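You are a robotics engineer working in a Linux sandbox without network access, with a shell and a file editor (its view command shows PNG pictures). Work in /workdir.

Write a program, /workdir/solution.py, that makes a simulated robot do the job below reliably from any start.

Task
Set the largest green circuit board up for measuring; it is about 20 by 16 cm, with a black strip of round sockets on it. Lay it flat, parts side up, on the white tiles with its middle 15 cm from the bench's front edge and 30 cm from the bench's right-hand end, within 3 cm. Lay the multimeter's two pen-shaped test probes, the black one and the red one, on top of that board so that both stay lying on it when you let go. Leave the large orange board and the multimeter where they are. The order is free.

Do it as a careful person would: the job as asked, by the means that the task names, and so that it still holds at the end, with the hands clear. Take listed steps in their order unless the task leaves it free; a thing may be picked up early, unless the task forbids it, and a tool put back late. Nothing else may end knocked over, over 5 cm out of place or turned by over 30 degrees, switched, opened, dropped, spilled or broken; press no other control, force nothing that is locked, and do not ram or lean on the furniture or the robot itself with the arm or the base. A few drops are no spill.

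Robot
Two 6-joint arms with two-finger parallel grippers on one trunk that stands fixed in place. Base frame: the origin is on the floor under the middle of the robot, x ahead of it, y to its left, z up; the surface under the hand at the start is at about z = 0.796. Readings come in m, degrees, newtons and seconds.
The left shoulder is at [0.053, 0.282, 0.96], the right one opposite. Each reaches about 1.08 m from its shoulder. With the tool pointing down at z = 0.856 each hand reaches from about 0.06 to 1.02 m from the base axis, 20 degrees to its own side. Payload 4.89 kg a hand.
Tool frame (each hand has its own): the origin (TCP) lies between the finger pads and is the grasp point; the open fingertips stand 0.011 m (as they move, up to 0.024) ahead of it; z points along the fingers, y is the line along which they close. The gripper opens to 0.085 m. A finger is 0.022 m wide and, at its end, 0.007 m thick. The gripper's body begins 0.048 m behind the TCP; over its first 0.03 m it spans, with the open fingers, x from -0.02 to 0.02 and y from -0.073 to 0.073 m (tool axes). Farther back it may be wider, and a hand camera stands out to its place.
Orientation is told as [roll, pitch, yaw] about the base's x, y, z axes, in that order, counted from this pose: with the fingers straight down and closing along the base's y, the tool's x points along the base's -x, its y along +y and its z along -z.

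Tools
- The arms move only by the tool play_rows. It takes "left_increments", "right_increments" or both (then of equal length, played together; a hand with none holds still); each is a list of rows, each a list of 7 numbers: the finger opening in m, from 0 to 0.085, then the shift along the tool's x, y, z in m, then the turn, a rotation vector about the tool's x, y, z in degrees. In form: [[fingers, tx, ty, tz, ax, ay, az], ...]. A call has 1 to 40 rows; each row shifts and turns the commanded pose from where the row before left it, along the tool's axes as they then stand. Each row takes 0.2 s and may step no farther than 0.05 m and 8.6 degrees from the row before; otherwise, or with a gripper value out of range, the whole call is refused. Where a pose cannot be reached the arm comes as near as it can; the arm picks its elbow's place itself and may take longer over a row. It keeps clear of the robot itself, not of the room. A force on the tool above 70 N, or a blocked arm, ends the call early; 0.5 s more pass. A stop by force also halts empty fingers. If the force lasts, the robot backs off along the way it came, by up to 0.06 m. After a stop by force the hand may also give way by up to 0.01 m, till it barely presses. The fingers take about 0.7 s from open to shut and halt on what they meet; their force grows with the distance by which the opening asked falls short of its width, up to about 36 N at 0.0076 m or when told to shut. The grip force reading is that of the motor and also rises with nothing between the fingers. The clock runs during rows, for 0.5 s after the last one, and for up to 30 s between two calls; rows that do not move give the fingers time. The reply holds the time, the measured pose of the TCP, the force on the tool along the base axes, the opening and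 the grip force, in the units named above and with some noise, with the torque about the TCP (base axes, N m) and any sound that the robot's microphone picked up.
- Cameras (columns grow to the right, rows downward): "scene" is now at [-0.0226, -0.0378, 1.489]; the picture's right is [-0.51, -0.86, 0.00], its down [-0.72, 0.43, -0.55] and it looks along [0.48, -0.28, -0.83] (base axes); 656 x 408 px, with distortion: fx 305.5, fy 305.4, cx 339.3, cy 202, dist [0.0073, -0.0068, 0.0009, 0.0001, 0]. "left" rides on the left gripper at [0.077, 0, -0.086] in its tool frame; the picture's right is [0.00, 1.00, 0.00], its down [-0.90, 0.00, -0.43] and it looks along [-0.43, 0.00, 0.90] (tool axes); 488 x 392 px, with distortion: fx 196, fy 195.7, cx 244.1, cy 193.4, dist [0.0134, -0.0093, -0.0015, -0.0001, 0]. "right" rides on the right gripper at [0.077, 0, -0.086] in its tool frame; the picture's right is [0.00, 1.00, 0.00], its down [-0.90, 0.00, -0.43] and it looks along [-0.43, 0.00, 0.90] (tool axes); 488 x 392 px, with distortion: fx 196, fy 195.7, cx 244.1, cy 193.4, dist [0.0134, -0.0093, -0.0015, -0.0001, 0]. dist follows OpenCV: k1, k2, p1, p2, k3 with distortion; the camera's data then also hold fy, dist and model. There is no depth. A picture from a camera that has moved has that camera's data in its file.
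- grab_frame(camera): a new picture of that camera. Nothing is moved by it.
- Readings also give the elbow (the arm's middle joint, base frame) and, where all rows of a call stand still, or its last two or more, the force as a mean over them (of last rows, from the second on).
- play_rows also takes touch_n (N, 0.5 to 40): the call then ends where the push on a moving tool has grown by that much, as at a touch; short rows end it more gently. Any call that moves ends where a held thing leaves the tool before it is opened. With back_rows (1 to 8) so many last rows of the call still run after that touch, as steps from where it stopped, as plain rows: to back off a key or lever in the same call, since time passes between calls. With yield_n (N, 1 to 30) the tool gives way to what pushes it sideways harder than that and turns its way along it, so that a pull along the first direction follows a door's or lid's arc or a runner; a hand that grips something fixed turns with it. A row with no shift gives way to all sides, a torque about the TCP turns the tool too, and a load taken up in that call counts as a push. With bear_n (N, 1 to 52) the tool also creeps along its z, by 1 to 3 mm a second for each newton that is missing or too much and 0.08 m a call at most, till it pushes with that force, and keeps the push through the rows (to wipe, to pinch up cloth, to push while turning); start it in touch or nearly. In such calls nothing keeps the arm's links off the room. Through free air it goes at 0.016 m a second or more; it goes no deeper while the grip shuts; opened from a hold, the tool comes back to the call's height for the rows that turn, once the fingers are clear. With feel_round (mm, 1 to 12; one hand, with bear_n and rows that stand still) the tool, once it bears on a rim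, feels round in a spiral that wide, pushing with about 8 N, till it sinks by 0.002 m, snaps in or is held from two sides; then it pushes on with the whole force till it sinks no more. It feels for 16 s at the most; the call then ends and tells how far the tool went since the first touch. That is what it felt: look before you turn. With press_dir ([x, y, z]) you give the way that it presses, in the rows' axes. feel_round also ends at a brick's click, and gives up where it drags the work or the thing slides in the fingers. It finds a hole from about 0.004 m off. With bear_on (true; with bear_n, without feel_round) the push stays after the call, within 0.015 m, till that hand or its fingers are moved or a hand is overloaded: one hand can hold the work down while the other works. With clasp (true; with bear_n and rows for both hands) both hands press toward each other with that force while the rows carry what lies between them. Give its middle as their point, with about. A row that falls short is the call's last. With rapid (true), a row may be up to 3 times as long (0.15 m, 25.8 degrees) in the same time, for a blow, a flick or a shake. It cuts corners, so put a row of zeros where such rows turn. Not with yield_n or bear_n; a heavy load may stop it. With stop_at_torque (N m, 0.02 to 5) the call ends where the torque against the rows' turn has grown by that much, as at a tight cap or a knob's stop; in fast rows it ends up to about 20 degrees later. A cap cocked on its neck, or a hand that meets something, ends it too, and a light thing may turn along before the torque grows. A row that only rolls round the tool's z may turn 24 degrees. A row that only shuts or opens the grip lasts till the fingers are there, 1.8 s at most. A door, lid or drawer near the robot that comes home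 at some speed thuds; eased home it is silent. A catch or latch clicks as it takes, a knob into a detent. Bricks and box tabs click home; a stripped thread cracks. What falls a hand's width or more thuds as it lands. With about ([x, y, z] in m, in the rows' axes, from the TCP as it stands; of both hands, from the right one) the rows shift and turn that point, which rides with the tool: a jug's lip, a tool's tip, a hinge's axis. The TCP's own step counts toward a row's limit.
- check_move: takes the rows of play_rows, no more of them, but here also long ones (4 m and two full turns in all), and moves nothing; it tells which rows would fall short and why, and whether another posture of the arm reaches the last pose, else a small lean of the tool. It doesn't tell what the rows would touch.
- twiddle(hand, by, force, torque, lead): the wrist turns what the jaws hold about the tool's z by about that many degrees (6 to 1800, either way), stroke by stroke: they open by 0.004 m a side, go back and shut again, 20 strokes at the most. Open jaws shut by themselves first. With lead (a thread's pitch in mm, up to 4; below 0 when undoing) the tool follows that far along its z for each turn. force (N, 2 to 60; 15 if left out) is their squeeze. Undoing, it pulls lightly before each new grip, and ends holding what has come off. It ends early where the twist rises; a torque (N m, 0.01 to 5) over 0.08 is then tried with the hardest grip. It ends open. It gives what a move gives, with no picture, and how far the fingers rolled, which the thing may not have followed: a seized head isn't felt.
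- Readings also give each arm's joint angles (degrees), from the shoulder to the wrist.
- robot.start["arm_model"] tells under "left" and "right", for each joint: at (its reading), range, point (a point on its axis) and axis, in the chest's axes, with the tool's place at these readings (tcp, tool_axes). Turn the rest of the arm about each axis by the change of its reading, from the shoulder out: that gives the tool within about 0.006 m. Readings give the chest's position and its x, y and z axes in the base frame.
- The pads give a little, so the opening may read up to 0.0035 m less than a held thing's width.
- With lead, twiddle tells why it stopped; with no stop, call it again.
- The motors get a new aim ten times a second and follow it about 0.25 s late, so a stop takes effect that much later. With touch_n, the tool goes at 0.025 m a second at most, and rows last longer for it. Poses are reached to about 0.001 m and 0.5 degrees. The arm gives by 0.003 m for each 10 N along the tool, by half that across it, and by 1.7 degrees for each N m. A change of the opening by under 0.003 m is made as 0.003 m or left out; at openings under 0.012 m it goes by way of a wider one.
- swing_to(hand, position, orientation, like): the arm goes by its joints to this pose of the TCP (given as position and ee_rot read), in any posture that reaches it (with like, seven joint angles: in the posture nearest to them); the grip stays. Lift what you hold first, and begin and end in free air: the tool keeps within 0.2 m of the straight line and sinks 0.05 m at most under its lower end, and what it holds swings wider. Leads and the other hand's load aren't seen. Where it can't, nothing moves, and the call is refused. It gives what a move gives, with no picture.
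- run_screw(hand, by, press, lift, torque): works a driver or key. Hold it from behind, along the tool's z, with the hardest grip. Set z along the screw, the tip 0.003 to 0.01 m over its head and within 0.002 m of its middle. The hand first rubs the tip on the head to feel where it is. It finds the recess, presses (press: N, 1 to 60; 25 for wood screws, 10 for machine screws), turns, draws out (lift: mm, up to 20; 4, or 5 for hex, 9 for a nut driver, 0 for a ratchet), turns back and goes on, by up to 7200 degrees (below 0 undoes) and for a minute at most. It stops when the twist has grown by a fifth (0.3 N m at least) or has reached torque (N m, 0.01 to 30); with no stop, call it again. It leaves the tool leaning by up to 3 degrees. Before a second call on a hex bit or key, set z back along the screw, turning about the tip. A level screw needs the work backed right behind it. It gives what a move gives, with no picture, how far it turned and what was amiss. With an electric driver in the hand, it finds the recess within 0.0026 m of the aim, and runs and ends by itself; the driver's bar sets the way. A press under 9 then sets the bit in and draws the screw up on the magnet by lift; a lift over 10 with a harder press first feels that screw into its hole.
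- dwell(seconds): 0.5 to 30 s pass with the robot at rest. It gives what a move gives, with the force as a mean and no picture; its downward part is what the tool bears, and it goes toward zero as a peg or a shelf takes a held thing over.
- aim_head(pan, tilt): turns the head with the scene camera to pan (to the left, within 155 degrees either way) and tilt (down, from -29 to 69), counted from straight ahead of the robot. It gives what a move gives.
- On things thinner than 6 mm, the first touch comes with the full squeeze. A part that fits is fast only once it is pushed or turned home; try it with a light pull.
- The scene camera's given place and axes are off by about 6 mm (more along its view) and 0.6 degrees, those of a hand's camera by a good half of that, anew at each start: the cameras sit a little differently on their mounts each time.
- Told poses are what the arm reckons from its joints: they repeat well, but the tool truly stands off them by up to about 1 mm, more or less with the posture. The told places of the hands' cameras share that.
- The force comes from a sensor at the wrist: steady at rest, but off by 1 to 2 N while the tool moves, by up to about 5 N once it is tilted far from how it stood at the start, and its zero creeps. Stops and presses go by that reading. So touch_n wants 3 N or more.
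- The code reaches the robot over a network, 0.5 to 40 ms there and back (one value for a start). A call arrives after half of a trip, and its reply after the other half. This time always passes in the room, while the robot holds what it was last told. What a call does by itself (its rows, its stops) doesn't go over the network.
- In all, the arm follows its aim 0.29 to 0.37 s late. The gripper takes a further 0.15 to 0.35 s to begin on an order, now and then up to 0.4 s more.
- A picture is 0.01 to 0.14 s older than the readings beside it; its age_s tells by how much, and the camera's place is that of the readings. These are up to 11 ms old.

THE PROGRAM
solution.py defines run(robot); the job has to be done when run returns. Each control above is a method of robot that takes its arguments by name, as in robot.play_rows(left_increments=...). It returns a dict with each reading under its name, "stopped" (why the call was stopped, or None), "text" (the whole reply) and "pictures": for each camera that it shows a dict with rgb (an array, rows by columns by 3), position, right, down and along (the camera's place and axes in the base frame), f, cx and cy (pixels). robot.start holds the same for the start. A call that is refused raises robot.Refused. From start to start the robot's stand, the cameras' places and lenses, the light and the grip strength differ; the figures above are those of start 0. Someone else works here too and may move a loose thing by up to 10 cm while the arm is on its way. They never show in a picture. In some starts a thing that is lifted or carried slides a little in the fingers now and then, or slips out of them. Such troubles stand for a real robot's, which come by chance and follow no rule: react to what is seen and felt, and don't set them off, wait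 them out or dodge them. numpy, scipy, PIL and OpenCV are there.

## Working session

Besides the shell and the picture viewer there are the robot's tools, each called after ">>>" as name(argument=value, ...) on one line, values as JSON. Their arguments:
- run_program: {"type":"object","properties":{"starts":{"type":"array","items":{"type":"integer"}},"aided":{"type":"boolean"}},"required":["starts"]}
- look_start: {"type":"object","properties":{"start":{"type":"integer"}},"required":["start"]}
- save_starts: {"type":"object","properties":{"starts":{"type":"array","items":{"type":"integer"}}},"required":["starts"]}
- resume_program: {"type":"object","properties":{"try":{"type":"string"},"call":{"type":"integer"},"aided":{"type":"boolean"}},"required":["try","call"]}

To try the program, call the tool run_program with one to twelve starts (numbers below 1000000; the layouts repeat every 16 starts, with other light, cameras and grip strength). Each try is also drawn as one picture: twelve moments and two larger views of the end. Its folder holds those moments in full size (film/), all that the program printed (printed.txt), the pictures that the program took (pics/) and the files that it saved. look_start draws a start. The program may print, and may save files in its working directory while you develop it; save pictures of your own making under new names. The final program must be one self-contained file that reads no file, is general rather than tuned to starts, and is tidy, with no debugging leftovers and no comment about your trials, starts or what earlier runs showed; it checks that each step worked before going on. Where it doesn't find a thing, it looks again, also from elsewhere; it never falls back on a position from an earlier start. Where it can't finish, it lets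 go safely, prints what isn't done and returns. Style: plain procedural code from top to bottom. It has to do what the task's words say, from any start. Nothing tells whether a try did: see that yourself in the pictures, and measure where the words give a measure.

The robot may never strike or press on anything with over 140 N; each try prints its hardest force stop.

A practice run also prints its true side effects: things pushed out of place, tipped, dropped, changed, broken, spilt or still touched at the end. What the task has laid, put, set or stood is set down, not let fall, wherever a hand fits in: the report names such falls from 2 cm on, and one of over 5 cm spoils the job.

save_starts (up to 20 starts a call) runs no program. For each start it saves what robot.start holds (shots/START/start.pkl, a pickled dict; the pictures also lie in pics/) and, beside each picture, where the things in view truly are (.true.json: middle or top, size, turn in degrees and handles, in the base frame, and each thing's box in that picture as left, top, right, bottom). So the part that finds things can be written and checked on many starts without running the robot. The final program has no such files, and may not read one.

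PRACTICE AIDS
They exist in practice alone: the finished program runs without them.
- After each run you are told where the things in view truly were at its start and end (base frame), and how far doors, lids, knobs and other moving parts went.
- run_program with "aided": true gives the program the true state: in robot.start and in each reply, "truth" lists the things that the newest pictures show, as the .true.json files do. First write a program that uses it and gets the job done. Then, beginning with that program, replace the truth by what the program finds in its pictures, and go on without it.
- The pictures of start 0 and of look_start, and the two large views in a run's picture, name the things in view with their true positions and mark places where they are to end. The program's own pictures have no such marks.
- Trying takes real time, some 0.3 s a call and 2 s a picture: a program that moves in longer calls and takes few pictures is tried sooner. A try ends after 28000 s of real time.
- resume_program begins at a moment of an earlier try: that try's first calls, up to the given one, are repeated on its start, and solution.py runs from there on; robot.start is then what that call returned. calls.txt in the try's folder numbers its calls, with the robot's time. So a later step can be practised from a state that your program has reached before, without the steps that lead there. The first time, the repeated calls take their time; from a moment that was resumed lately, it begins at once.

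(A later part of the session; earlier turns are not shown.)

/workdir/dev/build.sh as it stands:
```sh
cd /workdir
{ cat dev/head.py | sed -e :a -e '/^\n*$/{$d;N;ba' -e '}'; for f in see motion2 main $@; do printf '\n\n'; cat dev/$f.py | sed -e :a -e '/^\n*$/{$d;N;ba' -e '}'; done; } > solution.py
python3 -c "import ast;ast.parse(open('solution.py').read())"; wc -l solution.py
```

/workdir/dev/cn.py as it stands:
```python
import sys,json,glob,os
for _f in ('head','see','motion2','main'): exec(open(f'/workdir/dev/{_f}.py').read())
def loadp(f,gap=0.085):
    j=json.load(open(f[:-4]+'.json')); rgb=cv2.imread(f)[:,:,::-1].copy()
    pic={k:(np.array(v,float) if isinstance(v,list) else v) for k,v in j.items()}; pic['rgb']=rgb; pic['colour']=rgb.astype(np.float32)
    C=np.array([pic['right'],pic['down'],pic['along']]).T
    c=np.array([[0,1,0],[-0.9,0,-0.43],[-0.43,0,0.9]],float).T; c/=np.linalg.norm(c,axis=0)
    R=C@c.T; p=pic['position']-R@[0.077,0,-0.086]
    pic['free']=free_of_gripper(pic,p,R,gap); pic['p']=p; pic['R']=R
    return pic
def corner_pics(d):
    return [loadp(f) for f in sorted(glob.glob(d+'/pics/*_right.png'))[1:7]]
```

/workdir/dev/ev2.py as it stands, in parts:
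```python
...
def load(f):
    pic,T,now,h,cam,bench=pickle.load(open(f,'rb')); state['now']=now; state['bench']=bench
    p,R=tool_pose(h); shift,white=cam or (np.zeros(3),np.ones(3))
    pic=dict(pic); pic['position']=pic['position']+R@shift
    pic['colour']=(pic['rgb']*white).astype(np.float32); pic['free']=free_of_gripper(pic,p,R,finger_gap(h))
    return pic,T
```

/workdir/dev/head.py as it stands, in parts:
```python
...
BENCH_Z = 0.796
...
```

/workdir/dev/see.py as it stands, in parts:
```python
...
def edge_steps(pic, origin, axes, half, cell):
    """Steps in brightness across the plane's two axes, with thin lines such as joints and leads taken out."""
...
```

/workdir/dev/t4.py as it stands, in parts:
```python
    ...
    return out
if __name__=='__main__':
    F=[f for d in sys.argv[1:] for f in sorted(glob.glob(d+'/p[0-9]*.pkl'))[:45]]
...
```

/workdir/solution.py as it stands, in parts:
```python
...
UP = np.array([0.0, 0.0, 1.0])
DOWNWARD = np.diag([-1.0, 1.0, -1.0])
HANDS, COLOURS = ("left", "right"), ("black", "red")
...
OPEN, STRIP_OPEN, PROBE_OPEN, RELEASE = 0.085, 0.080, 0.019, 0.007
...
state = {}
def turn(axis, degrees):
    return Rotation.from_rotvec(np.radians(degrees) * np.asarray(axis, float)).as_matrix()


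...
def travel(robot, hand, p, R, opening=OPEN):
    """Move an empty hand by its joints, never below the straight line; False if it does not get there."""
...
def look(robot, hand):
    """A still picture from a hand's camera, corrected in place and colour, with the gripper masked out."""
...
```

View /tmp/z.png

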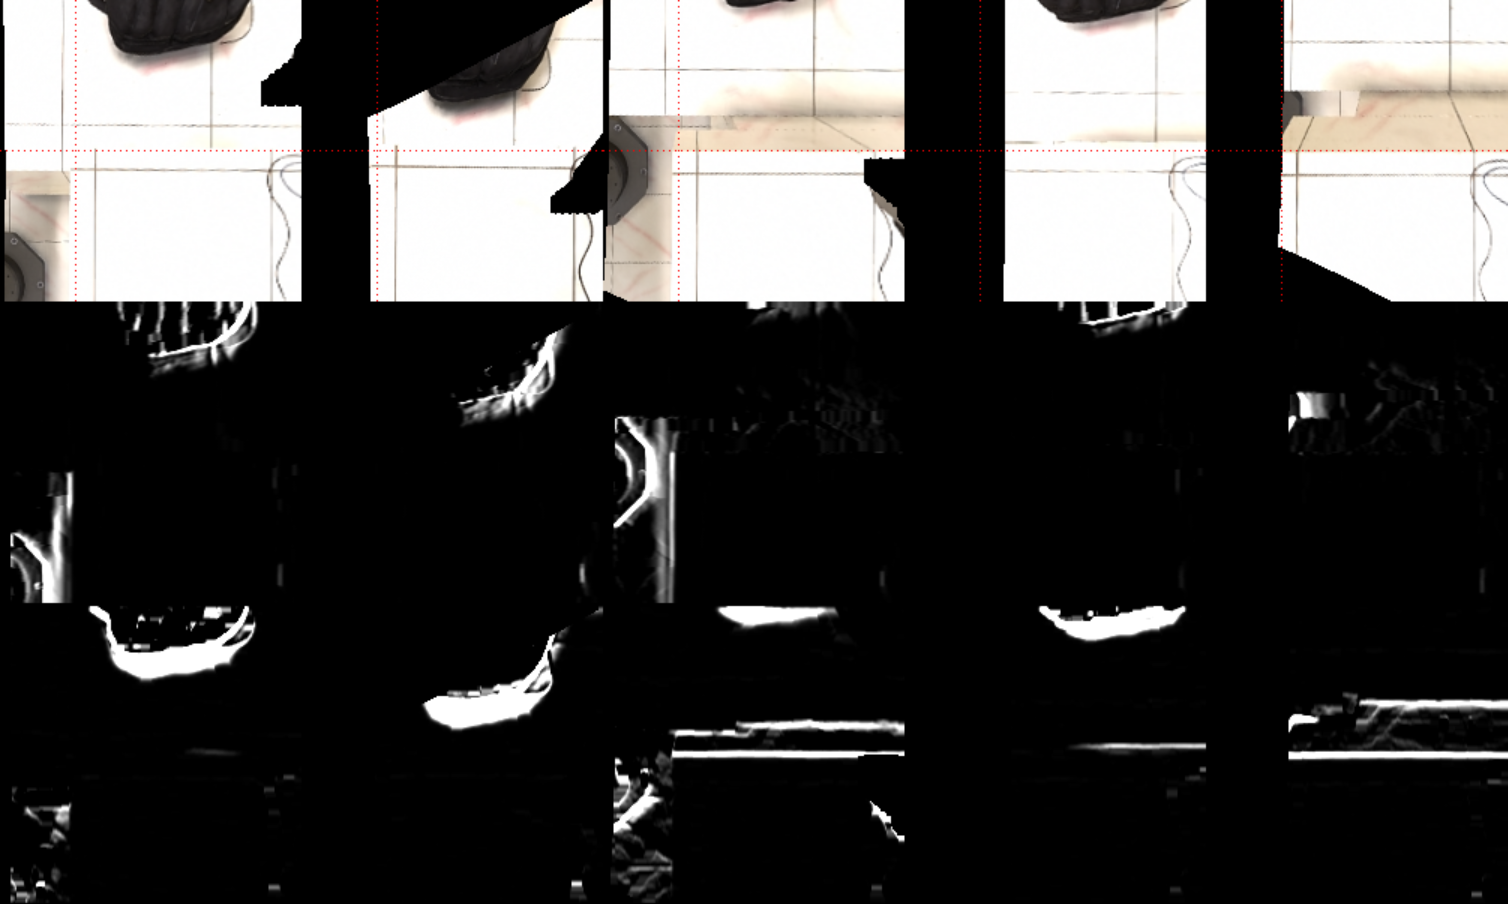

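>>> save_starts(starts=[200,201,202,203,204,205,206,207,208,209,210,211,212,213,214,215,216,217,218,219])

```text
shots/200: start.pkl, pics/000_scene.true.json, pics/000_right.true.json, pics/000_left.true.json
shots/201: start.pkl, pics/000_scene.true.json, pics/000_right.true.json, pics/000_left.true.json
shots/202: start.pkl, pics/000_scene.true.json, pics/000_right.true.json, pics/000_left.true.json
shots/203: start.pkl, pics/000_scene.true.json, pics/000_right.true.json, pics/000_left.true.json
shots/204: start.pkl, pics/000_scene.true.json, pics/000_right.true.json, pics/000_left.true.json
shots/205: start.pkl, pics/000_scene.true.json, pics/000_right.true.json, pics/000_left.true.json
shots/206: start.pkl, pics/000_scene.true.json, pics/000_right.true.json, pics/000_left.true.json
shots/207: start.pkl, pics/000_scene.true.json, pics/000_right.true.json, pics/000_left.true.json
shots/208: start.pkl, pics/000_scene.true.json, pics/000_right.true.json, pics/000_left.true.json
shots/209: start.pkl, pics/000_scene.true.json, pics/000_right.true.json, pics/000_left.true.json
shots/210: start.pkl, pics/000_scene.true.json, pics/000_right.true.json, pics/000_left.true.json
shots/211: start.pkl, pics/000_scene.true.json, pics/000_right.true.json, pics/000_left.true.json
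shots/212: start.pkl, pics/000_scene.true.json, pics/000_right.true.json, pics/000_left.true.json
shots/213: start.pkl, pics/000_scene.true.json, pics/000_right.true.json, pics/000_left.true.json
shots/214: start.pkl, pics/000_scene.true.json, pics/000_right.true.json, pics/000_left.true.json
shots/215: start.pkl, pics/000_scene.true.json, pics/000_right.true.json, pics/000_left.true.json
shots/216: start.pkl, pics/000_scene.true.json, pics/000_right.true.json, pics/000_left.true.json
shots/217: start.pkl, pics/000_scene.true.json, pics/000_right.true.json, pics/000_left.true.json
shots/218: start.pkl, pics/000_scene.true.json, pics/000_right.true.json, pics/000_left.true.json
shots/219: start.pkl, pics/000_scene.true.json, pics/000_right.true.json, pics/000_left.true.json
```

>>> save_starts(starts=[220,221,222,223,224,225,226,227,228,229,230,231,232,233,234,235,236,237,238,239])

```text
shots/220: start.pkl, pics/000_scene.true.json, pics/000_right.true.json, pics/000_left.true.json
shots/221: start.pkl, pics/000_scene.true.json, pics/000_right.true.json, pics/000_left.true.json
shots/222: start.pkl, pics/000_scene.true.json, pics/000_right.true.json, pics/000_left.true.json
shots/223: start.pkl, pics/000_scene.true.json, pics/000_right.true.json, pics/000_left.true.json
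shots/224: start.pkl, pics/000_scene.true.json, pics/000_right.true.json, pics/000_left.true.json
shots/225: start.pkl, pics/000_scene.true.json, pics/000_right.true.json, pics/000_left.true.json
shots/226: start.pkl, pics/000_scene.true.json, pics/000_right.true.json, pics/000_left.true.json
shots/227: start.pkl, pics/000_scene.true.json, pics/000_right.true.json, pics/000_left.true.json
shots/228: start.pkl, pics/000_scene.true.json, pics/000_right.true.json, pics/000_left.true.json
shots/229: start.pkl, pics/000_scene.true.json, pics/000_right.true.json, pics/000_left.true.json
shots/230: start.pkl, pics/000_scene.true.json, pics/000_right.true.json, pics/000_left.true.json
shots/231: start.pkl, pics/000_scene.true.json, pics/000_right.true.json, pics/000_left.true.json
shots/232: start.pkl, pics/000_scene.true.json, pics/000_right.true.json, pics/000_left.true.json
shots/233: start.pkl, pics/000_scene.true.json, pics/000_right.true.json, pics/000_left.true.json
shots/234: start.pkl, pics/000_scene.true.json, pics/000_right.true.json, pics/000_left.true.json
shots/235: start.pkl, pics/000_scene.true.json, pics/000_right.true.json, pics/000_left.true.json
shots/236: start.pkl, pics/000_scene.true.json, pics/000_right.true.json, pics/000_left.true.json
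shots/237: start.pkl, pics/000_scene.true.json, pics/000_right.true.json, pics/000_left.true.json
shots/238: start.pkl, pics/000_scene.true.json, pics/000_right.true.json, pics/000_left.true.json
shots/239: start.pkl, pics/000_scene.true.json, pics/000_right.true.json, pics/000_left.true.json
```

>>> save_starts(starts=[240,241,242,243,244,245,246,247,248,249,250,251,252,253,254,255,256,257,258,259])

```text
shots/240: start.pkl, pics/000_scene.true.json, pics/000_right.true.json, pics/000_left.true.json
shots/241: start.pkl, pics/000_scene.true.json, pics/000_right.true.json, pics/000_left.true.json
shots/242: start.pkl, pics/000_scene.true.json, pics/000_right.true.json, pics/000_left.true.json
shots/243: start.pkl, pics/000_scene.true.json, pics/000_right.true.json, pics/000_left.true.json
shots/244: start.pkl, pics/000_scene.true.json, pics/000_right.true.json, pics/000_left.true.json
shots/245: start.pkl, pics/000_scene.true.json, pics/000_right.true.json, pics/000_left.true.json
shots/246: start.pkl, pics/000_scene.true.json, pics/000_right.true.json, pics/000_left.true.json
shots/247: start.pkl, pics/000_scene.true.json, pics/000_right.true.json, pics/000_left.true.json
shots/248: start.pkl, pics/000_scene.true.json, pics/000_right.true.json, pics/000_left.true.json
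shots/249: start.pkl, pics/000_scene.true.json, pics/000_right.true.json, pics/000_left.true.json
shots/250: start.pkl, pics/000_scene.true.json, pics/000_right.true.json, pics/000_left.true.json
shots/251: start.pkl, pics/000_scene.true.json, pics/000_right.true.json, pics/000_left.true.json
shots/252: start.pkl, pics/000_scene.true.json, pics/000_right.true.json, pics/000_left.true.json
shots/253: start.pkl, pics/000_scene.true.json, pics/000_right.true.json, pics/000_left.true.json
shots/254: start.pkl, pics/000_scene.true.json, pics/000_right.true.json, pics/000_left.true.json
shots/255: start.pkl, pics/000_scene.true.json, pics/000_right.true.json, pics/000_left.true.json
shots/256: start.pkl, pics/000_scene.true.json, pics/000_right.true.json, pics/000_left.true.json
shots/257: start.pkl, pics/000_scene.true.json, pics/000_right.true.json, pics/000_left.true.json
shots/258: start.pkl, pics/000_scene.true.json, pics/000_right.true.json, pics/000_left.true.json
shots/259: start.pkl, pics/000_scene.true.json, pics/000_right.true.json, pics/000_left.true.json
```

>>> save_starts(starts=[260,261,262,263,264,265,266,267,268,269,270,271,272,273,274,275,276,277,278,279])

```text
shots/260: start.pkl, pics/000_scene.true.json, pics/000_right.true.json, pics/000_left.true.json
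shots/261: start.pkl, pics/000_scene.true.json, pics/000_right.true.json, pics/000_left.true.json
shots/262: start.pkl, pics/000_scene.true.json, pics/000_right.true.json, pics/000_left.true.json
shots/263: start.pkl, pics/000_scene.true.json, pics/000_right.true.json, pics/000_left.true.json
shots/264: start.pkl, pics/000_scene.true.json, pics/000_right.true.json, pics/000_left.true.json
shots/265: start.pkl, pics/000_scene.true.json, pics/000_right.true.json, pics/000_left.true.json
shots/266: start.pkl, pics/000_scene.true.json, pics/000_right.true.json, pics/000_left.true.json
shots/267: start.pkl, pics/000_scene.true.json, pics/000_right.true.json, pics/000_left.true.json
shots/268: start.pkl, pics/000_scene.true.json, pics/000_right.true.json, pics/000_left.true.json
shots/269: start.pkl, pics/000_scene.true.json, pics/000_right.true.json, pics/000_left.true.json
shots/270: start.pkl, pics/000_scene.true.json, pics/000_right.true.json, pics/000_left.true.json
shots/271: start.pkl, pics/000_scene.true.json, pics/000_right.true.json, pics/000_left.true.json
shots/272: start.pkl, pics/000_scene.true.json, pics/000_right.true.json, pics/000_left.true.json
shots/273: start.pkl, pics/000_scene.true.json, pics/000_right.true.json, pics/000_left.true.json
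shots/274: start.pkl, pics/000_scene.true.json, pics/000_right.true.json, pics/000_left.true.json
shots/275: start.pkl, pics/000_scene.true.json, pics/000_right.true.json, pics/000_left.true.json
shots/276: start.pkl, pics/000_scene.true.json, pics/000_right.true.json, pics/000_left.true.json
shots/277: start.pkl, pics/000_scene.true.json, pics/000_right.true.json, pics/000_left.true.json
shots/278: start.pkl, pics/000_scene.true.json, pics/000_right.true.json, pics/000_left.true.json
shots/279: start.pkl, pics/000_scene.true.json, pics/000_right.true.json, pics/000_left.true.json
```

>>> save_starts(starts=[280,281,282,283,284,285,286,287,288,289,290,291,292,293,294,295,296,297,298,299])

```text
shots/280: start.pkl, pics/000_scene.true.json, pics/000_right.true.json, pics/000_left.true.json
shots/281: start.pkl, pics/000_scene.true.json, pics/000_right.true.json, pics/000_left.true.json
shots/282: start.pkl, pics/000_scene.true.json, pics/000_right.true.json, pics/000_left.true.json
shots/283: start.pkl, pics/000_scene.true.json, pics/000_right.true.json, pics/000_left.true.json
shots/284: start.pkl, pics/000_scene.true.json, pics/000_right.true.json, pics/000_left.true.json
shots/285: start.pkl, pics/000_scene.true.json, pics/000_right.true.json, pics/000_left.true.json
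shots/286: start.pkl, pics/000_scene.true.json, pics/000_right.true.json, pics/000_left.true.json
shots/287: start.pkl, pics/000_scene.true.json, pics/000_right.true.json, pics/000_left.true.json
shots/288: start.pkl, pics/000_scene.true.json, pics/000_right.true.json, pics/000_left.true.json
shots/289: start.pkl, pics/000_scene.true.json, pics/000_right.true.json, pics/000_left.true.json
shots/290: start.pkl, pics/000_scene.true.json, pics/000_right.true.json, pics/000_left.true.json
shots/291: start.pkl, pics/000_scene.true.json, pics/000_right.true.json, pics/000_left.true.json
shots/292: start.pkl, pics/000_scene.true.json, pics/000_right.true.json, pics/000_left.true.json
shots/293: start.pkl, pics/000_scene.true.json, pics/000_right.true.json, pics/000_left.true.json
shots/294: start.pkl, pics/000_scene.true.json, pics/000_right.true.json, pics/000_left.true.json
shots/295: start.pkl, pics/000_scene.true.json, pics/000_right.true.json, pics/000_left.true.json
shots/296: start.pkl, pics/000_scene.true.json, pics/000_right.true.json, pics/000_left.true.json
shots/297: start.pkl, pics/000_scene.true.json, pics/000_right.true.json, pics/000_left.true.json
shots/298: start.pkl, pics/000_scene.true.json, pics/000_right.true.json, pics/000_left.true.json
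shots/299: start.pkl, pics/000_scene.true.json, pics/000_right.true.json, pics/000_left.true.json
```

```bash
cd /workdir; cat > dev/stat.py <<'E'
import glob,cv2,numpy as np,json
D=sorted(glob.glob('shots/*'))+glob.glob('runs/014_*')+glob.glob('runs/00[89]*')
rows=[]
for d in D:
    k=int(d.split('/')[-1].split('start')[-1])
    for c in ('left','right'):
        im=cv2.imread(f'{d}/pics/000_{c}.png')
        if im is None: continue
        im=im[:,:,::-1].astype(np.float32); g=im.mean(2)
        reg=im[:200].reshape(-1,3); w=np.percentile(reg,75,0); sat=(reg.min(1)>248).mean()
        dark=np.median(im[365:388,200:290].reshape(-1,3),0)
        noise=(g[365:388,200:290]-cv2.GaussianBlur(g,(0,0),2)[365:388,200:290]).std()
        gg=cv2.GaussianBlur(g,(0,0),0.5); s1=np.percentile(np.hypot(*np.gradient(gg)),99.5); s2=np.percentile(np.hypot(*np.gradient(cv2.GaussianBlur(g,(0,0),2.0))),99.5)
        rows.append((k,c,w.mean(),sat,w[0]/w[2],w[1]/np.sqrt(w[0]*w[2]),dark.mean(),noise,s1/s2))
names='white sat r/b g dark noise sharp'.split()
for c in ('left','right'):
    R=[r for r in rows if r[1]==c]; print(c,len(R))
    for i,n in enumerate(names):
        S=sorted(R,key=lambda r:r[2+i]); print(' ',n,'med %.2f'%S[len(S)//2][2+i],'low',[(r[0],round(float(r[2+i]),2)) for r in S[:4]],'high',[(r[0],round(float(r[2+i]),2)) for r in S[-5:]])
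import collections
L=collections.defaultdict(list)
for d in sorted(glob.glob('shots/*')):
    t=json.load(open(d+'/pics/000_scene.true.json')); T=t['things'] if isinstance(t,dict) else t
    b=[x for x in T if x['name']=='green main board']
    if b: L[tuple(b[0]['centre'])].append(int(d[6:])%16)
print({k:sorted(set(v)) for k,v in L.items()})
E
python3 dev/stat.py
```

```text
left 147
  white med 224.33 low [(1000, 138.0), (261, 168.0), (6, 176.0), (1011, 180.67)] high [(297, 252.67), (293, 253.67), (282, 254.0), (258, 254.33), (267, 254.67)]
  sat med 0.00 low [(1, 0.0), (120, 0.0), (122, 0.0), (126, 0.0)] high [(297, 0.26), (293, 0.29), (282, 0.32), (267, 0.38), (258, 0.43)]
  r/b med 1.07 low [(14, 0.87), (11, 0.89), (261, 0.94), (280, 0.95)] high [(209, 1.19), (214, 1.2), (1004, 1.21), (248, 1.24), (290, 1.25)]
  g med 1.00 low [(244, 0.97), (280, 0.97), (260, 0.97), (0, 0.98)] high [(248, 1.02), (227, 1.02), (211, 1.02), (279, 1.03), (257, 1.03)]
  dark med 27.67 low [(1000, 12.17), (228, 18.33), (268, 18.33), (237, 18.67)] high [(297, 36.67), (105, 37.0), (1005, 37.67), (1001, 38.33), (279, 40.0)]
  noise med 1.10 low [(257, 0.55), (273, 0.55), (127, 0.55), (251, 0.56)] high [(269, 2.17), (236, 2.26), (105, 4.36), (1001, 7.13), (2, 11.66)]
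  sharp med 2.29 low [(272, 1.75), (253, 1.77), (263, 1.78), (109, 1.8)] high [(277, 2.84), (101, 2.86), (108, 2.87), (200, 3.02), (221, 3.15)]
right 147
  white med 222.67 low [(1008, 174.0), (230, 176.67), (1005, 179.0), (100, 184.67)] high [(297, 253.67), (256, 254.0), (219, 254.67), (234, 255.0), (1010, 255.0)]
  sat med 0.00 low [(0, 0.0), (1, 0.0), (10, 0.0), (11, 0.0)] high [(297, 0.3), (256, 0.35), (219, 0.43), (234, 0.52), (1010, 0.68)]
  r/b med 1.06 low [(1, 0.88), (288, 0.93), (293, 0.95), (201, 0.97)] high [(243, 1.16), (282, 1.16), (5, 1.16), (258, 1.18), (228, 1.2)]
  g med 1.00 low [(11, 0.98), (216, 0.98), (206, 0.98), (284, 0.98)] high [(268, 1.02), (252, 1.02), (279, 1.02), (231, 1.02), (232, 1.04)]
  dark med 29.33 low [(1005, 19.0), (1008, 19.0), (230, 21.0), (102, 21.67)] high [(211, 39.0), (106, 39.33), (297, 41.67), (234, 42.67), (1010, 54.0)]
  noise med 1.06 low [(124, 0.54), (1008, 0.55), (221, 0.55), (244, 0.56)] high [(287, 2.14), (299, 2.2), (257, 2.24), (229, 3.82), (121, 3.83)]
  sharp med 2.17 low [(219, 1.7), (298, 1.73), (227, 1.73), (1007, 1.75)] high [(214, 2.64), (1003, 2.66), (1010, 2.73), (233, 2.78), (240, 2.79)]
{(0.95, -0.02, 0.834): [0, 3, 6, 9], (1.0, 0.03, 0.834): [1, 4, 7, 10, 12], (0.95, 0.03, 0.834): [2, 5, 8, 11, 13, 14, 15]}
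```

```bash
cd /workdir; cp solution.py dev/final_v1.py; cat > dev/coll.py <<'E'
def run(robot):
    state.update(now=robot.start, model=robot.start["arm_model"], opening=dict.fromkeys(HANDS, OPEN), cameras={})
    for p, yaw, lean in [((0.50,-0.30,1.05),0,0), ((0.30,-0.46,1.10),15,10), ((0.37,-0.52,0.96),40,25), ((0.36,-0.60,1.03),35,15), ((0.44,-0.68,1.10),55,15), ((0.50,-0.52,1.05),0,0)]:
        ok = travel(robot, "right", np.array(p), turn(UP, yaw) @ turn([0,1,0], -lean) @ DOWNWARD)
        look(robot, "right")
        if not ok: print("no", p)
E
sh dev/build.sh coll
```

```text
912 solution.py
```

>>> run_program(starts=[1010,234,219,230,1,298,228,1008], aided=true)

```text
start 1010: the program ran to its end; ended at 22 s after 18 calls; force stops 0; side effects: none; picture: runs/020_start1010/film.png
truly, at the start (base frame, m): green main board middle [0.95, 0.03, 0.834], turned -93.0 degrees; tiled bench top [0.838, 0.355, 0.796], turned -90.0 degrees; black test probe middle [0.683, 0.101, 0.802], turned 91.0 degrees; red test probe middle [0.719, 0.086, 0.802], turned 87.0 degrees; black test lead middle [0.688, -0.208, 0.799]; blue test lead middle [0.715, -0.213, 0.799]; multimeter range dial middle [0.813, -0.303, 0.838], turned to 0.0 degrees (shut -120.0, open 80.0)
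truly, at the end (base frame, m): green main board middle [0.95, 0.03, 0.834], turned -93.0 degrees; tiled bench top [0.838, 0.355, 0.796], turned -90.0 degrees; black test probe middle [0.683, 0.101, 0.802], turned 91.0 degrees; red test probe middle [0.719, 0.086, 0.802], turned 87.0 degrees; phone middle [0.578, -0.838, 0.849], turned -31.0 degrees; multimeter zero knob middle [0.838, -0.346, 0.838], turned to -60.0 degrees (shut -90.0, open 90.0); multimeter range dial middle [0.813, -0.303, 0.838], turned to 0.0 degrees (shut -120.0, open 80.0); black test lead middle [0.688, -0.208, 0.799]
truly, parts that move: multimeter range dial turns from -120 (shut) to 80 (open) degrees: 0 at the start, 0 to 0 on the way, 0 at the end; multimeter zero knob turns from -90 (shut) to 90 (open) degrees: -60 at the start, -60 to -60 on the way, -60 at the end

start 234: the program ran to its end; ended at 23 s after 18 calls; force stops 0; side effects: none; picture: runs/020_start234/film.png
truly, at the start (base frame, m): green main board middle [1.0, 0.03, 0.834], turned -93.0 degrees; tiled bench top [0.888, 0.355, 0.796], turned -90.0 degrees; black test probe middle [0.733, 0.101, 0.802], turned 91.0 degrees; red test probe middle [0.769, 0.086, 0.802], turned 87.0 degrees; black test lead middle [0.738, -0.208, 0.799]; blue test lead middle [0.765, -0.213, 0.799]; multimeter range dial middle [0.863, -0.303, 0.838], turned to 0.0 degrees (shut -120.0, open 80.0); multimeter zero knob middle [0.887, -0.346, 0.838], turned to -60.0 degrees (shut -90.0, open 90.0); green multimeter middle [0.901, -0.32, 0.819], turned -96.0 degrees; solder spool middle [0.971, -0.146, 0.822], turned -65.0 degrees; desoldering pump plunger middle [0.989, -0.261, 0.817], slid to -0.0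 (shut 0.0, open 0.085); black and yellow screwdriver middle [1.058, -0.193, 0.811], turned -3.0 degrees; red long-nose pliers middle [1.067, -0.213, 0.805], turned -14.0 degrees; red long-nose pliers handle middle [1.063, -0.176, 0.805], turned to 18.0 degrees (shut 0.0, open 18.0)
truly, at the end (base frame, m): green main board middle [1.0, 0.03, 0.834], turned -93.0 degrees; tiled bench top [0.888, 0.355, 0.796], turned -90.0 degrees; black test probe middle [0.733, 0.101, 0.802], turned 91.0 degrees; red test probe middle [0.769, 0.086, 0.802], turned 87.0 degrees; phone middle [0.628, -0.838, 0.849], turned -31.0 degrees
truly, parts that move: multimeter range dial turns from -120 (shut) to 80 (open) degrees: 0 at the start, 0 to 0 on the way, 0 at the end; multimeter zero knob turns from -90 (shut) to 90 (open) degrees: -60 at the start, -60 to -60 on the way, -60 at the end; desoldering pump plunger slides from 0 (shut) to 85 (open) mm: -0 at the start, -0 to -0 on the way, -0 at the end; red long-nose pliers handle turns from 0 (shut) to 18 (open) degrees: 18 at the start, 18 to 18 on the way, 18 at the end

start 219: the program ran to its end; ended at 22 s after 18 calls; force stops 0; side effects: none; picture: runs/020_start219/film.png
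truly, at the start (base frame, m): green main board middle [0.95, 0.03, 0.834], turned -93.0 degrees; tiled bench top [0.838, 0.355, 0.796], turned -90.0 degrees; black test probe middle [0.683, 0.101, 0.802], turned 91.0 degrees; red test probe middle [0.719, 0.086, 0.802], turned 87.0 degrees; black test lead middle [0.688, -0.208, 0.799]; blue test lead middle [0.715, -0.213, 0.799]; multimeter range dial middle [0.813, -0.303, 0.838], turned to 0.0 degrees (shut -120.0, open 80.0); cream power strip middle [0.859, 0.403, 0.813], turned -147.0 degrees; multimeter zero knob middle [0.838, -0.346, 0.838], turned to -60.0 degrees (shut -90.0, open 90.0); blue rag middle [0.779, 0.53, 0.81], its own corners [[0.81, 0.592, 0.797], [0.894, 0.474, 0.817], [0.792, 0.505, 0.834], [0.675, 0.636, 0.8]], 27% lying open; soldering iron plug middle [0.912, 0.434, 0.823], turned -147.0 degrees; soldering iron cord middle [0.723, 0.553, 0.805]; green multimeter middle [0.851, -0.32, 0.819], turned -96.0 degrees
truly, at the end (base frame, m): green main board middle [0.95, 0.03, 0.834], turned -93.0 degrees; tiled bench top [0.838, 0.355, 0.796], turned -90.0 degrees; black test probe middle [0.683, 0.101, 0.802], turned 91.0 degrees; red test probe middle [0.719, 0.086, 0.802], turned 87.0 degrees; phone middle [0.578, -0.838, 0.849], turned -31.0 degrees; cream power strip middle [0.859, 0.403, 0.813], turned -147.0 degrees; blue rag middle [0.779, 0.53, 0.81], its own corners [[0.81, 0.592, 0.797], [0.894, 0.474, 0.817], [0.792, 0.505, 0.834], [0.675, 0.636, 0.8]], 27% lying open; soldering iron plug middle [0.912, 0.434, 0.823], turned -147.0 degrees; soldering iron cord middle [0.723, 0.553, 0.805]; multimeter zero knob middle [0.838, -0.346, 0.838], turned to -60.0 degrees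 (shut -90.0, open 90.0); multimeter range dial middle [0.813, -0.303, 0.838], turned to 0.0 degrees (shut -120.0, open 80.0); black test lead middle [0.688, -0.208, 0.799]
truly, parts that move: multimeter range dial turns from -120 (shut) to 80 (open) degrees: 0 at the start, 0 to 0 on the way, 0 at the end; multimeter zero knob turns from -90 (shut) to 90 (open) degrees: -60 at the start, -60 to -60 on the way, -60 at the end

start 230: the program ran to its end; ended at 22 s after 18 calls; force stops 0; side effects: none; picture: runs/020_start230/film.png
truly, at the start (base frame, m): green main board middle [0.95, -0.02, 0.834], turned -93.0 degrees; tiled bench top [0.838, 0.305, 0.796], turned -90.0 degrees; black test probe middle [0.683, 0.051, 0.802], turned 91.0 degrees; red test probe middle [0.719, 0.036, 0.802], turned 87.0 degrees; black test lead middle [0.688, -0.258, 0.799]; blue test lead middle [0.715, -0.263, 0.799]; multimeter range dial middle [0.813, -0.353, 0.838], turned to 0.0 degrees (shut -120.0, open 80.0); multimeter zero knob middle [0.837, -0.396, 0.838], turned to -60.0 degrees (shut -90.0, open 90.0); green multimeter middle [0.851, -0.37, 0.819], turned -96.0 degrees; solder spool middle [0.921, -0.196, 0.822], turned -65.0 degrees; desoldering pump plunger middle [0.939, -0.311, 0.817], slid to -0.0 (shut 0.0, open 0.085); black and yellow screwdriver middle [1.008, -0.243, 0.811], turned -3.0 degrees; soldering iron cord middle [0.723, 0.502, 0.805]; blue rag middle [0.779, 0.48, 0.81], its own corners [[0.81, 0.542, 0.797], [0.895, 0.424, 0.817], [0.792, 0.455, 0.834], [0.676, 0.586, 0.8]], 27% lying open; cream power strip middle [0.859, 0.353, 0.813], turned -147.0 degrees; red long-nose pliers middle [1.017, -0.263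, 0.805], turned -14.0 degrees
truly, at the end (base frame, m): green main board middle [0.95, -0.02, 0.834], turned -93.0 degrees; tiled bench top [0.838, 0.305, 0.796], turned -90.0 degrees; black test probe middle [0.683, 0.051, 0.802], turned 91.0 degrees; red test probe middle [0.719, 0.036, 0.802], turned 87.0 degrees; black test lead middle [0.688, -0.258, 0.799]; soldering iron cord middle [0.723, 0.502, 0.805]; multimeter range dial middle [0.813, -0.353, 0.838], turned to 0.0 degrees (shut -120.0, open 80.0); multimeter zero knob middle [0.837, -0.396, 0.838], turned to -60.0 degrees (shut -90.0, open 90.0); blue test lead middle [0.715, -0.263, 0.799]; blue rag middle [0.779, 0.48, 0.81], its own corners [[0.81, 0.542, 0.797], [0.895, 0.424, 0.817], [0.792, 0.455, 0.834], [0.676, 0.586, 0.8]], 27% lying open; phone middle [0.578, -0.888, 0.849], turned -31.0 degrees; cream power strip middle [0.859, 0.353, 0.813], turned -147.0 degrees; green multimeter middle [0.851, -0.37, 0.819], turned -96.0 degrees
truly, parts that move: multimeter range dial turns from -120 (shut) to 80 (open) degrees: 0 at the start, 0 to 0 on the way, 0 at the end; multimeter zero knob turns from -90 (shut) to 90 (open) degrees: -60 at the start, -60 to -60 on the way, -60 at the end; desoldering pump plunger slides from 0 (shut) to 85 (open) mm: -0 at the start, -0 to -0 on the way, -0 at the end

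start 1: the program ran to its end; ended at 22 s after 18 calls; force stops 0; side effects: none; picture: runs/020_start1/film.png
truly, at the start (base frame, m): green main board middle [1.0, 0.03, 0.834], turned -93.0 degrees; tiled bench top [0.888, 0.355, 0.796], turned -90.0 degrees; black test probe middle [0.733, 0.101, 0.802], turned 91.0 degrees; red test probe middle [0.769, 0.086, 0.802], turned 87.0 degrees; black test lead middle [0.738, -0.208, 0.799]; blue test lead middle [0.765, -0.213, 0.799]; multimeter range dial middle [0.863, -0.303, 0.838], turned to 0.0 degrees (shut -120.0, open 80.0); multimeter zero knob middle [0.887, -0.346, 0.838], turned to -60.0 degrees (shut -90.0, open 90.0); green multimeter middle [0.901, -0.32, 0.819], turned -96.0 degrees
truly, at the end (base frame, m): green main board middle [1.0, 0.03, 0.834], turned -93.0 degrees; tiled bench top [0.888, 0.355, 0.796], turned -90.0 degrees; black test probe middle [0.733, 0.101, 0.802], turned 91.0 degrees; red test probe middle [0.769, 0.086, 0.802], turned 87.0 degrees; phone middle [0.628, -0.838, 0.849], turned -31.0 degrees
truly, parts that move: multimeter range dial turns from -120 (shut) to 80 (open) degrees: 0 at the start, 0 to 0 on the way, 0 at the end; multimeter zero knob turns from -90 (shut) to 90 (open) degrees: -60 at the start, -60 to -60 on the way, -60 at the end

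start 298: the program ran to its end; ended at 22 s after 18 calls; force stops 0; side effects: none; picture: runs/020_start298/film.png
truly, at the start (base frame, m): green main board middle [1.0, 0.03, 0.834], turned -93.0 degrees; tiled bench top [0.888, 0.355, 0.796], turned -90.0 degrees; black test probe middle [0.733, 0.101, 0.802], turned 91.0 degrees; red test probe middle [0.769, 0.086, 0.802], turned 87.0 degrees; black test lead middle [0.738, -0.208, 0.799]; blue test lead middle [0.765, -0.213, 0.799]; multimeter range dial middle [0.863, -0.303, 0.838], turned to 0.0 degrees (shut -120.0, open 80.0); multimeter zero knob middle [0.887, -0.346, 0.838], turned to -60.0 degrees (shut -90.0, open 90.0); green multimeter middle [0.901, -0.32, 0.819], turned -96.0 degrees; soldering iron cord middle [0.773, 0.552, 0.805]; cream power strip middle [0.909, 0.403, 0.813], turned -147.0 degrees; blue rag middle [0.829, 0.53, 0.81], its own corners [[0.86, 0.592, 0.797], [0.945, 0.474, 0.817], [0.842, 0.505, 0.834], [0.726, 0.636, 0.8]], 27% lying open; solder spool middle [0.971, -0.146, 0.822], turned -65.0 degrees; desoldering pump plunger middle [0.989, -0.261, 0.817], slid to -0.0 (shut 0.0, open 0.085); soldering iron plug middle [0.962, 0.433, 0.823], turned -147.0 degrees; black and yellow screwdriver middle [1.058, -0.193, 0.811], turned -3.0 degrees
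truly, at the end (base frame, m): green main board middle [1.0, 0.03, 0.834], turned -93.0 degrees; tiled bench top [0.888, 0.355, 0.796], turned -90.0 degrees; black test probe middle [0.733, 0.101, 0.802], turned 91.0 degrees; red test probe middle [0.769, 0.086, 0.802], turned 87.0 degrees; soldering iron cord middle [0.773, 0.552, 0.805]; cream power strip middle [0.909, 0.403, 0.813], turned -147.0 degrees; phone middle [0.628, -0.838, 0.849], turned -31.0 degrees; blue rag middle [0.829, 0.53, 0.81], its own corners [[0.86, 0.592, 0.797], [0.945, 0.474, 0.817], [0.842, 0.505, 0.834], [0.726, 0.636, 0.8]], 27% lying open; soldering iron plug middle [0.962, 0.433, 0.823], turned -147.0 degrees
truly, parts that move: multimeter range dial turns from -120 (shut) to 80 (open) degrees: 0 at the start, 0 to 0 on the way, 0 at the end; multimeter zero knob turns from -90 (shut) to 90 (open) degrees: -60 at the start, -60 to -60 on the way, -60 at the end; desoldering pump plunger slides from 0 (shut) to 85 (open) mm: -0 at the start, -0 to -0 on the way, -0 at the end

start 228: the program ran to its end; ended at 22 s after 18 calls; force stops 0; side effects: none; picture: runs/020_start228/film.png
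truly, at the start (base frame, m): green main board middle [1.0, 0.03, 0.834], turned -93.0 degrees; tiled bench top [0.888, 0.355, 0.796], turned -90.0 degrees; black test probe middle [0.733, 0.101, 0.802], turned 91.0 degrees; red test probe middle [0.769, 0.086, 0.802], turned 87.0 degrees; black test lead middle [0.738, -0.208, 0.799]; blue test lead middle [0.765, -0.213, 0.799]; multimeter range dial middle [0.863, -0.303, 0.838], turned to 0.0 degrees (shut -120.0, open 80.0)
truly, at the end (base frame, m): green main board middle [1.0, 0.03, 0.834], turned -93.0 degrees; tiled bench top [0.888, 0.355, 0.796], turned -90.0 degrees; black test probe middle [0.733, 0.101, 0.802], turned 91.0 degrees; red test probe middle [0.769, 0.086, 0.802], turned 87.0 degrees; phone middle [0.628, -0.838, 0.849], turned -31.0 degrees
truly, parts that move: multimeter range dial turns from -120 (shut) to 80 (open) degrees: 0 at the start, 0 to 0 on the way, 0 at the end; multimeter zero knob turns from -90 (shut) to 90 (open) degrees: -60 at the start, -60 to -60 on the way, -60 at the end

start 1008: the program ran to its end; ended at 21 s after 18 calls; force stops 0; side effects: none; picture: runs/020_start1008/film.png
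truly, at the start (base frame, m): green main board middle [0.95, -0.02, 0.834], turned -93.0 degrees; tiled bench top [0.838, 0.305, 0.796], turned -90.0 degrees; black test probe middle [0.683, 0.051, 0.802], turned 91.0 degrees; red test probe middle [0.719, 0.036, 0.802], turned 87.0 degrees; black test lead middle [0.688, -0.258, 0.799]; blue test lead middle [0.715, -0.263, 0.799]; multimeter range dial middle [0.813, -0.353, 0.838], turned to 0.0 degrees (shut -120.0, open 80.0); multimeter zero knob middle [0.837, -0.396, 0.838], turned to -60.0 degrees (shut -90.0, open 90.0); green multimeter middle [0.851, -0.37, 0.819], turned -96.0 degrees; cream power strip middle [0.859, 0.353, 0.813], turned -147.0 degrees; solder spool middle [0.921, -0.196, 0.822], turned -65.0 degrees; desoldering pump plunger middle [0.939, -0.311, 0.817], slid to -0.0 (shut 0.0, open 0.085); soldering iron cord middle [0.723, 0.502, 0.805]; blue rag middle [0.779, 0.48, 0.81], its own corners [[0.81, 0.542, 0.797], [0.895, 0.424, 0.817], [0.792, 0.455, 0.834], [0.676, 0.586, 0.8]], 27% lying open
truly, at the end (base frame, m): green main board middle [0.95, -0.02, 0.834], turned -93.0 degrees; tiled bench top [0.838, 0.305, 0.796], turned -90.0 degrees; black test probe middle [0.683, 0.051, 0.802], turned 91.0 degrees; red test probe middle [0.719, 0.036, 0.802], turned 87.0 degrees; black test lead middle [0.688, -0.258, 0.799]; multimeter range dial middle [0.813, -0.353, 0.838], turned to 0.0 degrees (shut -120.0, open 80.0); multimeter zero knob middle [0.837, -0.396, 0.838], turned to -60.0 degrees (shut -90.0, open 90.0); blue test lead middle [0.715, -0.263, 0.799]; phone middle [0.578, -0.888, 0.849], turned -31.0 degrees; cream power strip middle [0.859, 0.353, 0.813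], turned -147.0 degrees; soldering iron cord middle [0.723, 0.502, 0.805]; blue rag middle [0.779, 0.48, 0.81], its own corners [[0.81, 0.542, 0.797], [0.895, 0.424, 0.817], [0.792, 0.455, 0.834], [0.676, 0.586, 0.8]], 27% lying open; green multimeter middle [0.851, -0.37, 0.819], turned -96.0 degrees
truly, parts that move: multimeter range dial turns from -120 (shut) to 80 (open) degrees: 0 at the start, 0 to 0 on the way, 0 at the end; multimeter zero knob turns from -90 (shut) to 90 (open) degrees: -60 at the start, -60 to -60 on the way, -60 at the end; desoldering pump plunger slides from 0 (shut) to 85 (open) mm: -0 at the start, -0 to -0 on the way, -0 at the end
```

```bash
cd /workdir; cp dev/final_v1.py solution.py; python3 - <<'E'
exec(open('/workdir/dev/cn.py').read())
rows=[]
for k in (1010,230,298):
    P=corner_pics(f'runs/020_start{k}')
    rows.append(np.hstack([cv2.resize(p['rgb'][:,:,::-1],None,fx=0.6,fy=0.6,interpolation=cv2.INTER_AREA) for p in P]))
cv2.imwrite('/tmp/z.png',np.vstack(rows))
E
```

```text
(no output)
```

View /tmp/z.png

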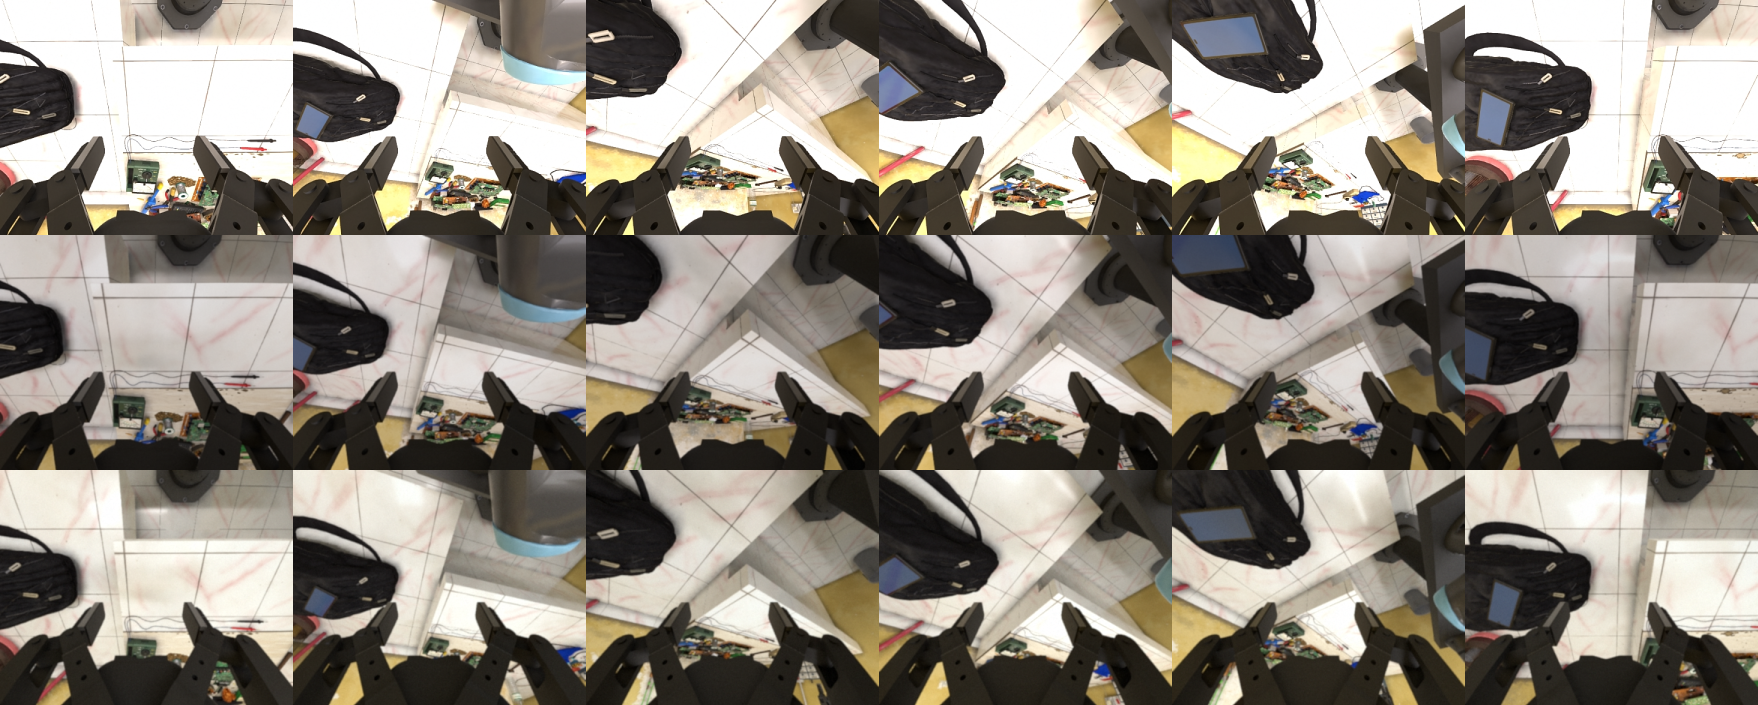

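```bash
cd /workdir; cat > dev/cn2.py <<'E'
exec(open('/workdir/dev/cn.py').read())
import itertools, multiprocessing as mp
cv2.setNumThreads(1)
OFF={0:(0,0),3:(0,0),6:(0,0),9:(0,0),1:(.05,.05),4:(.05,.05),7:(.05,.05),10:(.05,.05),12:(.05,.05)}
def true(k): return np.array([0.40,-0.435])+OFF.get(k%16,(0,.05))
def one(a):
    k,gain=a
    P=corner_pics(f'runs/020_start{k}')
    for p in P: p['colour']=np.clip(p['colour']*gain,0,255)
    o=np.r_[true(k),BENCH_Z]; half,cell,length=0.45,0.002,100
    V=np.array([edge_steps(p,o,np.eye(3),half,cell) for p in P]); c=225
    s=f'{k} x{gain}: '
    for v in V:
        f=v[0][c:c+100,c-15:c+16].mean(0); e=v[1][c-15:c+16,c:c+100].mean(1)
        s+='[%+3d %.2f %+3d %.2f] '%(2*(f.argmax()-15),f.max(),2*(e.argmax()-15),e.max())
    return s
if __name__=='__main__':
    for s in mp.Pool(2).map(one,[(k,1) for k in (1010,234,219,230,1,298,228,1008)]+[(1010,1.1),(234,1.2),(219,1.2)]): print(s)
E
python3 dev/cn2.py
```

```text
1010 x1: [-24 0.63  -2 0.04] [ -8 0.43 -30 0.38] [ -8 0.32  -8 0.99] [-30 0.10  -6 0.49] [-12 0.04 -10 0.61] [-26 0.50  +0 0.78] 
234 x1: [ -2 0.84  -6 0.63] [ +0 1.00  -6 0.99] [ +0 0.60 -10 1.00] [ +0 0.51 -10 1.00] [ -8 0.27  -6 1.00] [ -2 0.95 -10 1.00] 
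219 x1: [ +4 0.88  -6 0.85] [ -2 1.00  -8 1.00] [ +0 1.00 -14 1.00] [ +2 1.00 -16 1.00] [ +0 1.00 -12 1.00] [ -2 1.00 -12 1.00] 
230 x1: [ -2 0.80  -4 0.68] [ -6 1.00  -8 1.00] [ -6 1.00 -10 1.00] [ -4 1.00 -10 1.00] [ -6 1.00 -12 1.00] [ -6 1.00  -6 1.00] 
1 x1: [ -4 0.92  -8 0.93] [ -4 1.00 -12 1.00] [ -4 0.61 -14 1.00] [ -4 0.71 -14 1.00] [ +2 0.33 -14 1.00] [ -8 1.00 -10 1.00] 
298 x1: [ +0 0.89  -6 0.85] [ -2 1.00 -12 1.00] [ -2 0.60 -16 1.00] [ -2 0.66 -18 1.00] [-10 0.30 -20 1.00] [ -2 0.99 -14 1.00] 
228 x1: [ -4 0.90  -4 0.98] [-10 1.00 -10 1.00] [-10 0.66 -14 1.00] [-10 0.55 -14 1.00] [ -6 0.35 -16 1.00] [-10 1.00  -8 1.00] 
1008 x1: [ +4 0.81  -2 0.94] [ -2 1.00  -8 1.00] [ -2 1.00  -8 1.00] [ +0 1.00  -8 1.00] [ -4 1.00  -8 1.00] [ -2 1.00  -4 0.99] 
1010 x1.1: [-26 0.60 -26 0.00] [-10 0.10 -20 0.17] [-10 0.05  -8 0.52] [-30 0.01  -6 0.10] [-12 0.00 -12 0.18] [-28 0.41  +0 0.27] 
234 x1.2: [ -4 0.41  -8 0.36] [ +0 0.74 -10 0.66] [ +0 0.18 -10 1.00] [-30 0.12 -10 0.97] [ -8 0.20  -8 0.99] [ -4 0.32 -10 1.00] 
219 x1.2: [ +0 0.84  -8 0.18] [ -2 0.87 -12 0.65] [ +0 0.96 -14 1.00] [ +0 0.94 -16 1.00] [ +0 1.00 -12 1.00] [ +0 1.00 -12 1.00] 
```

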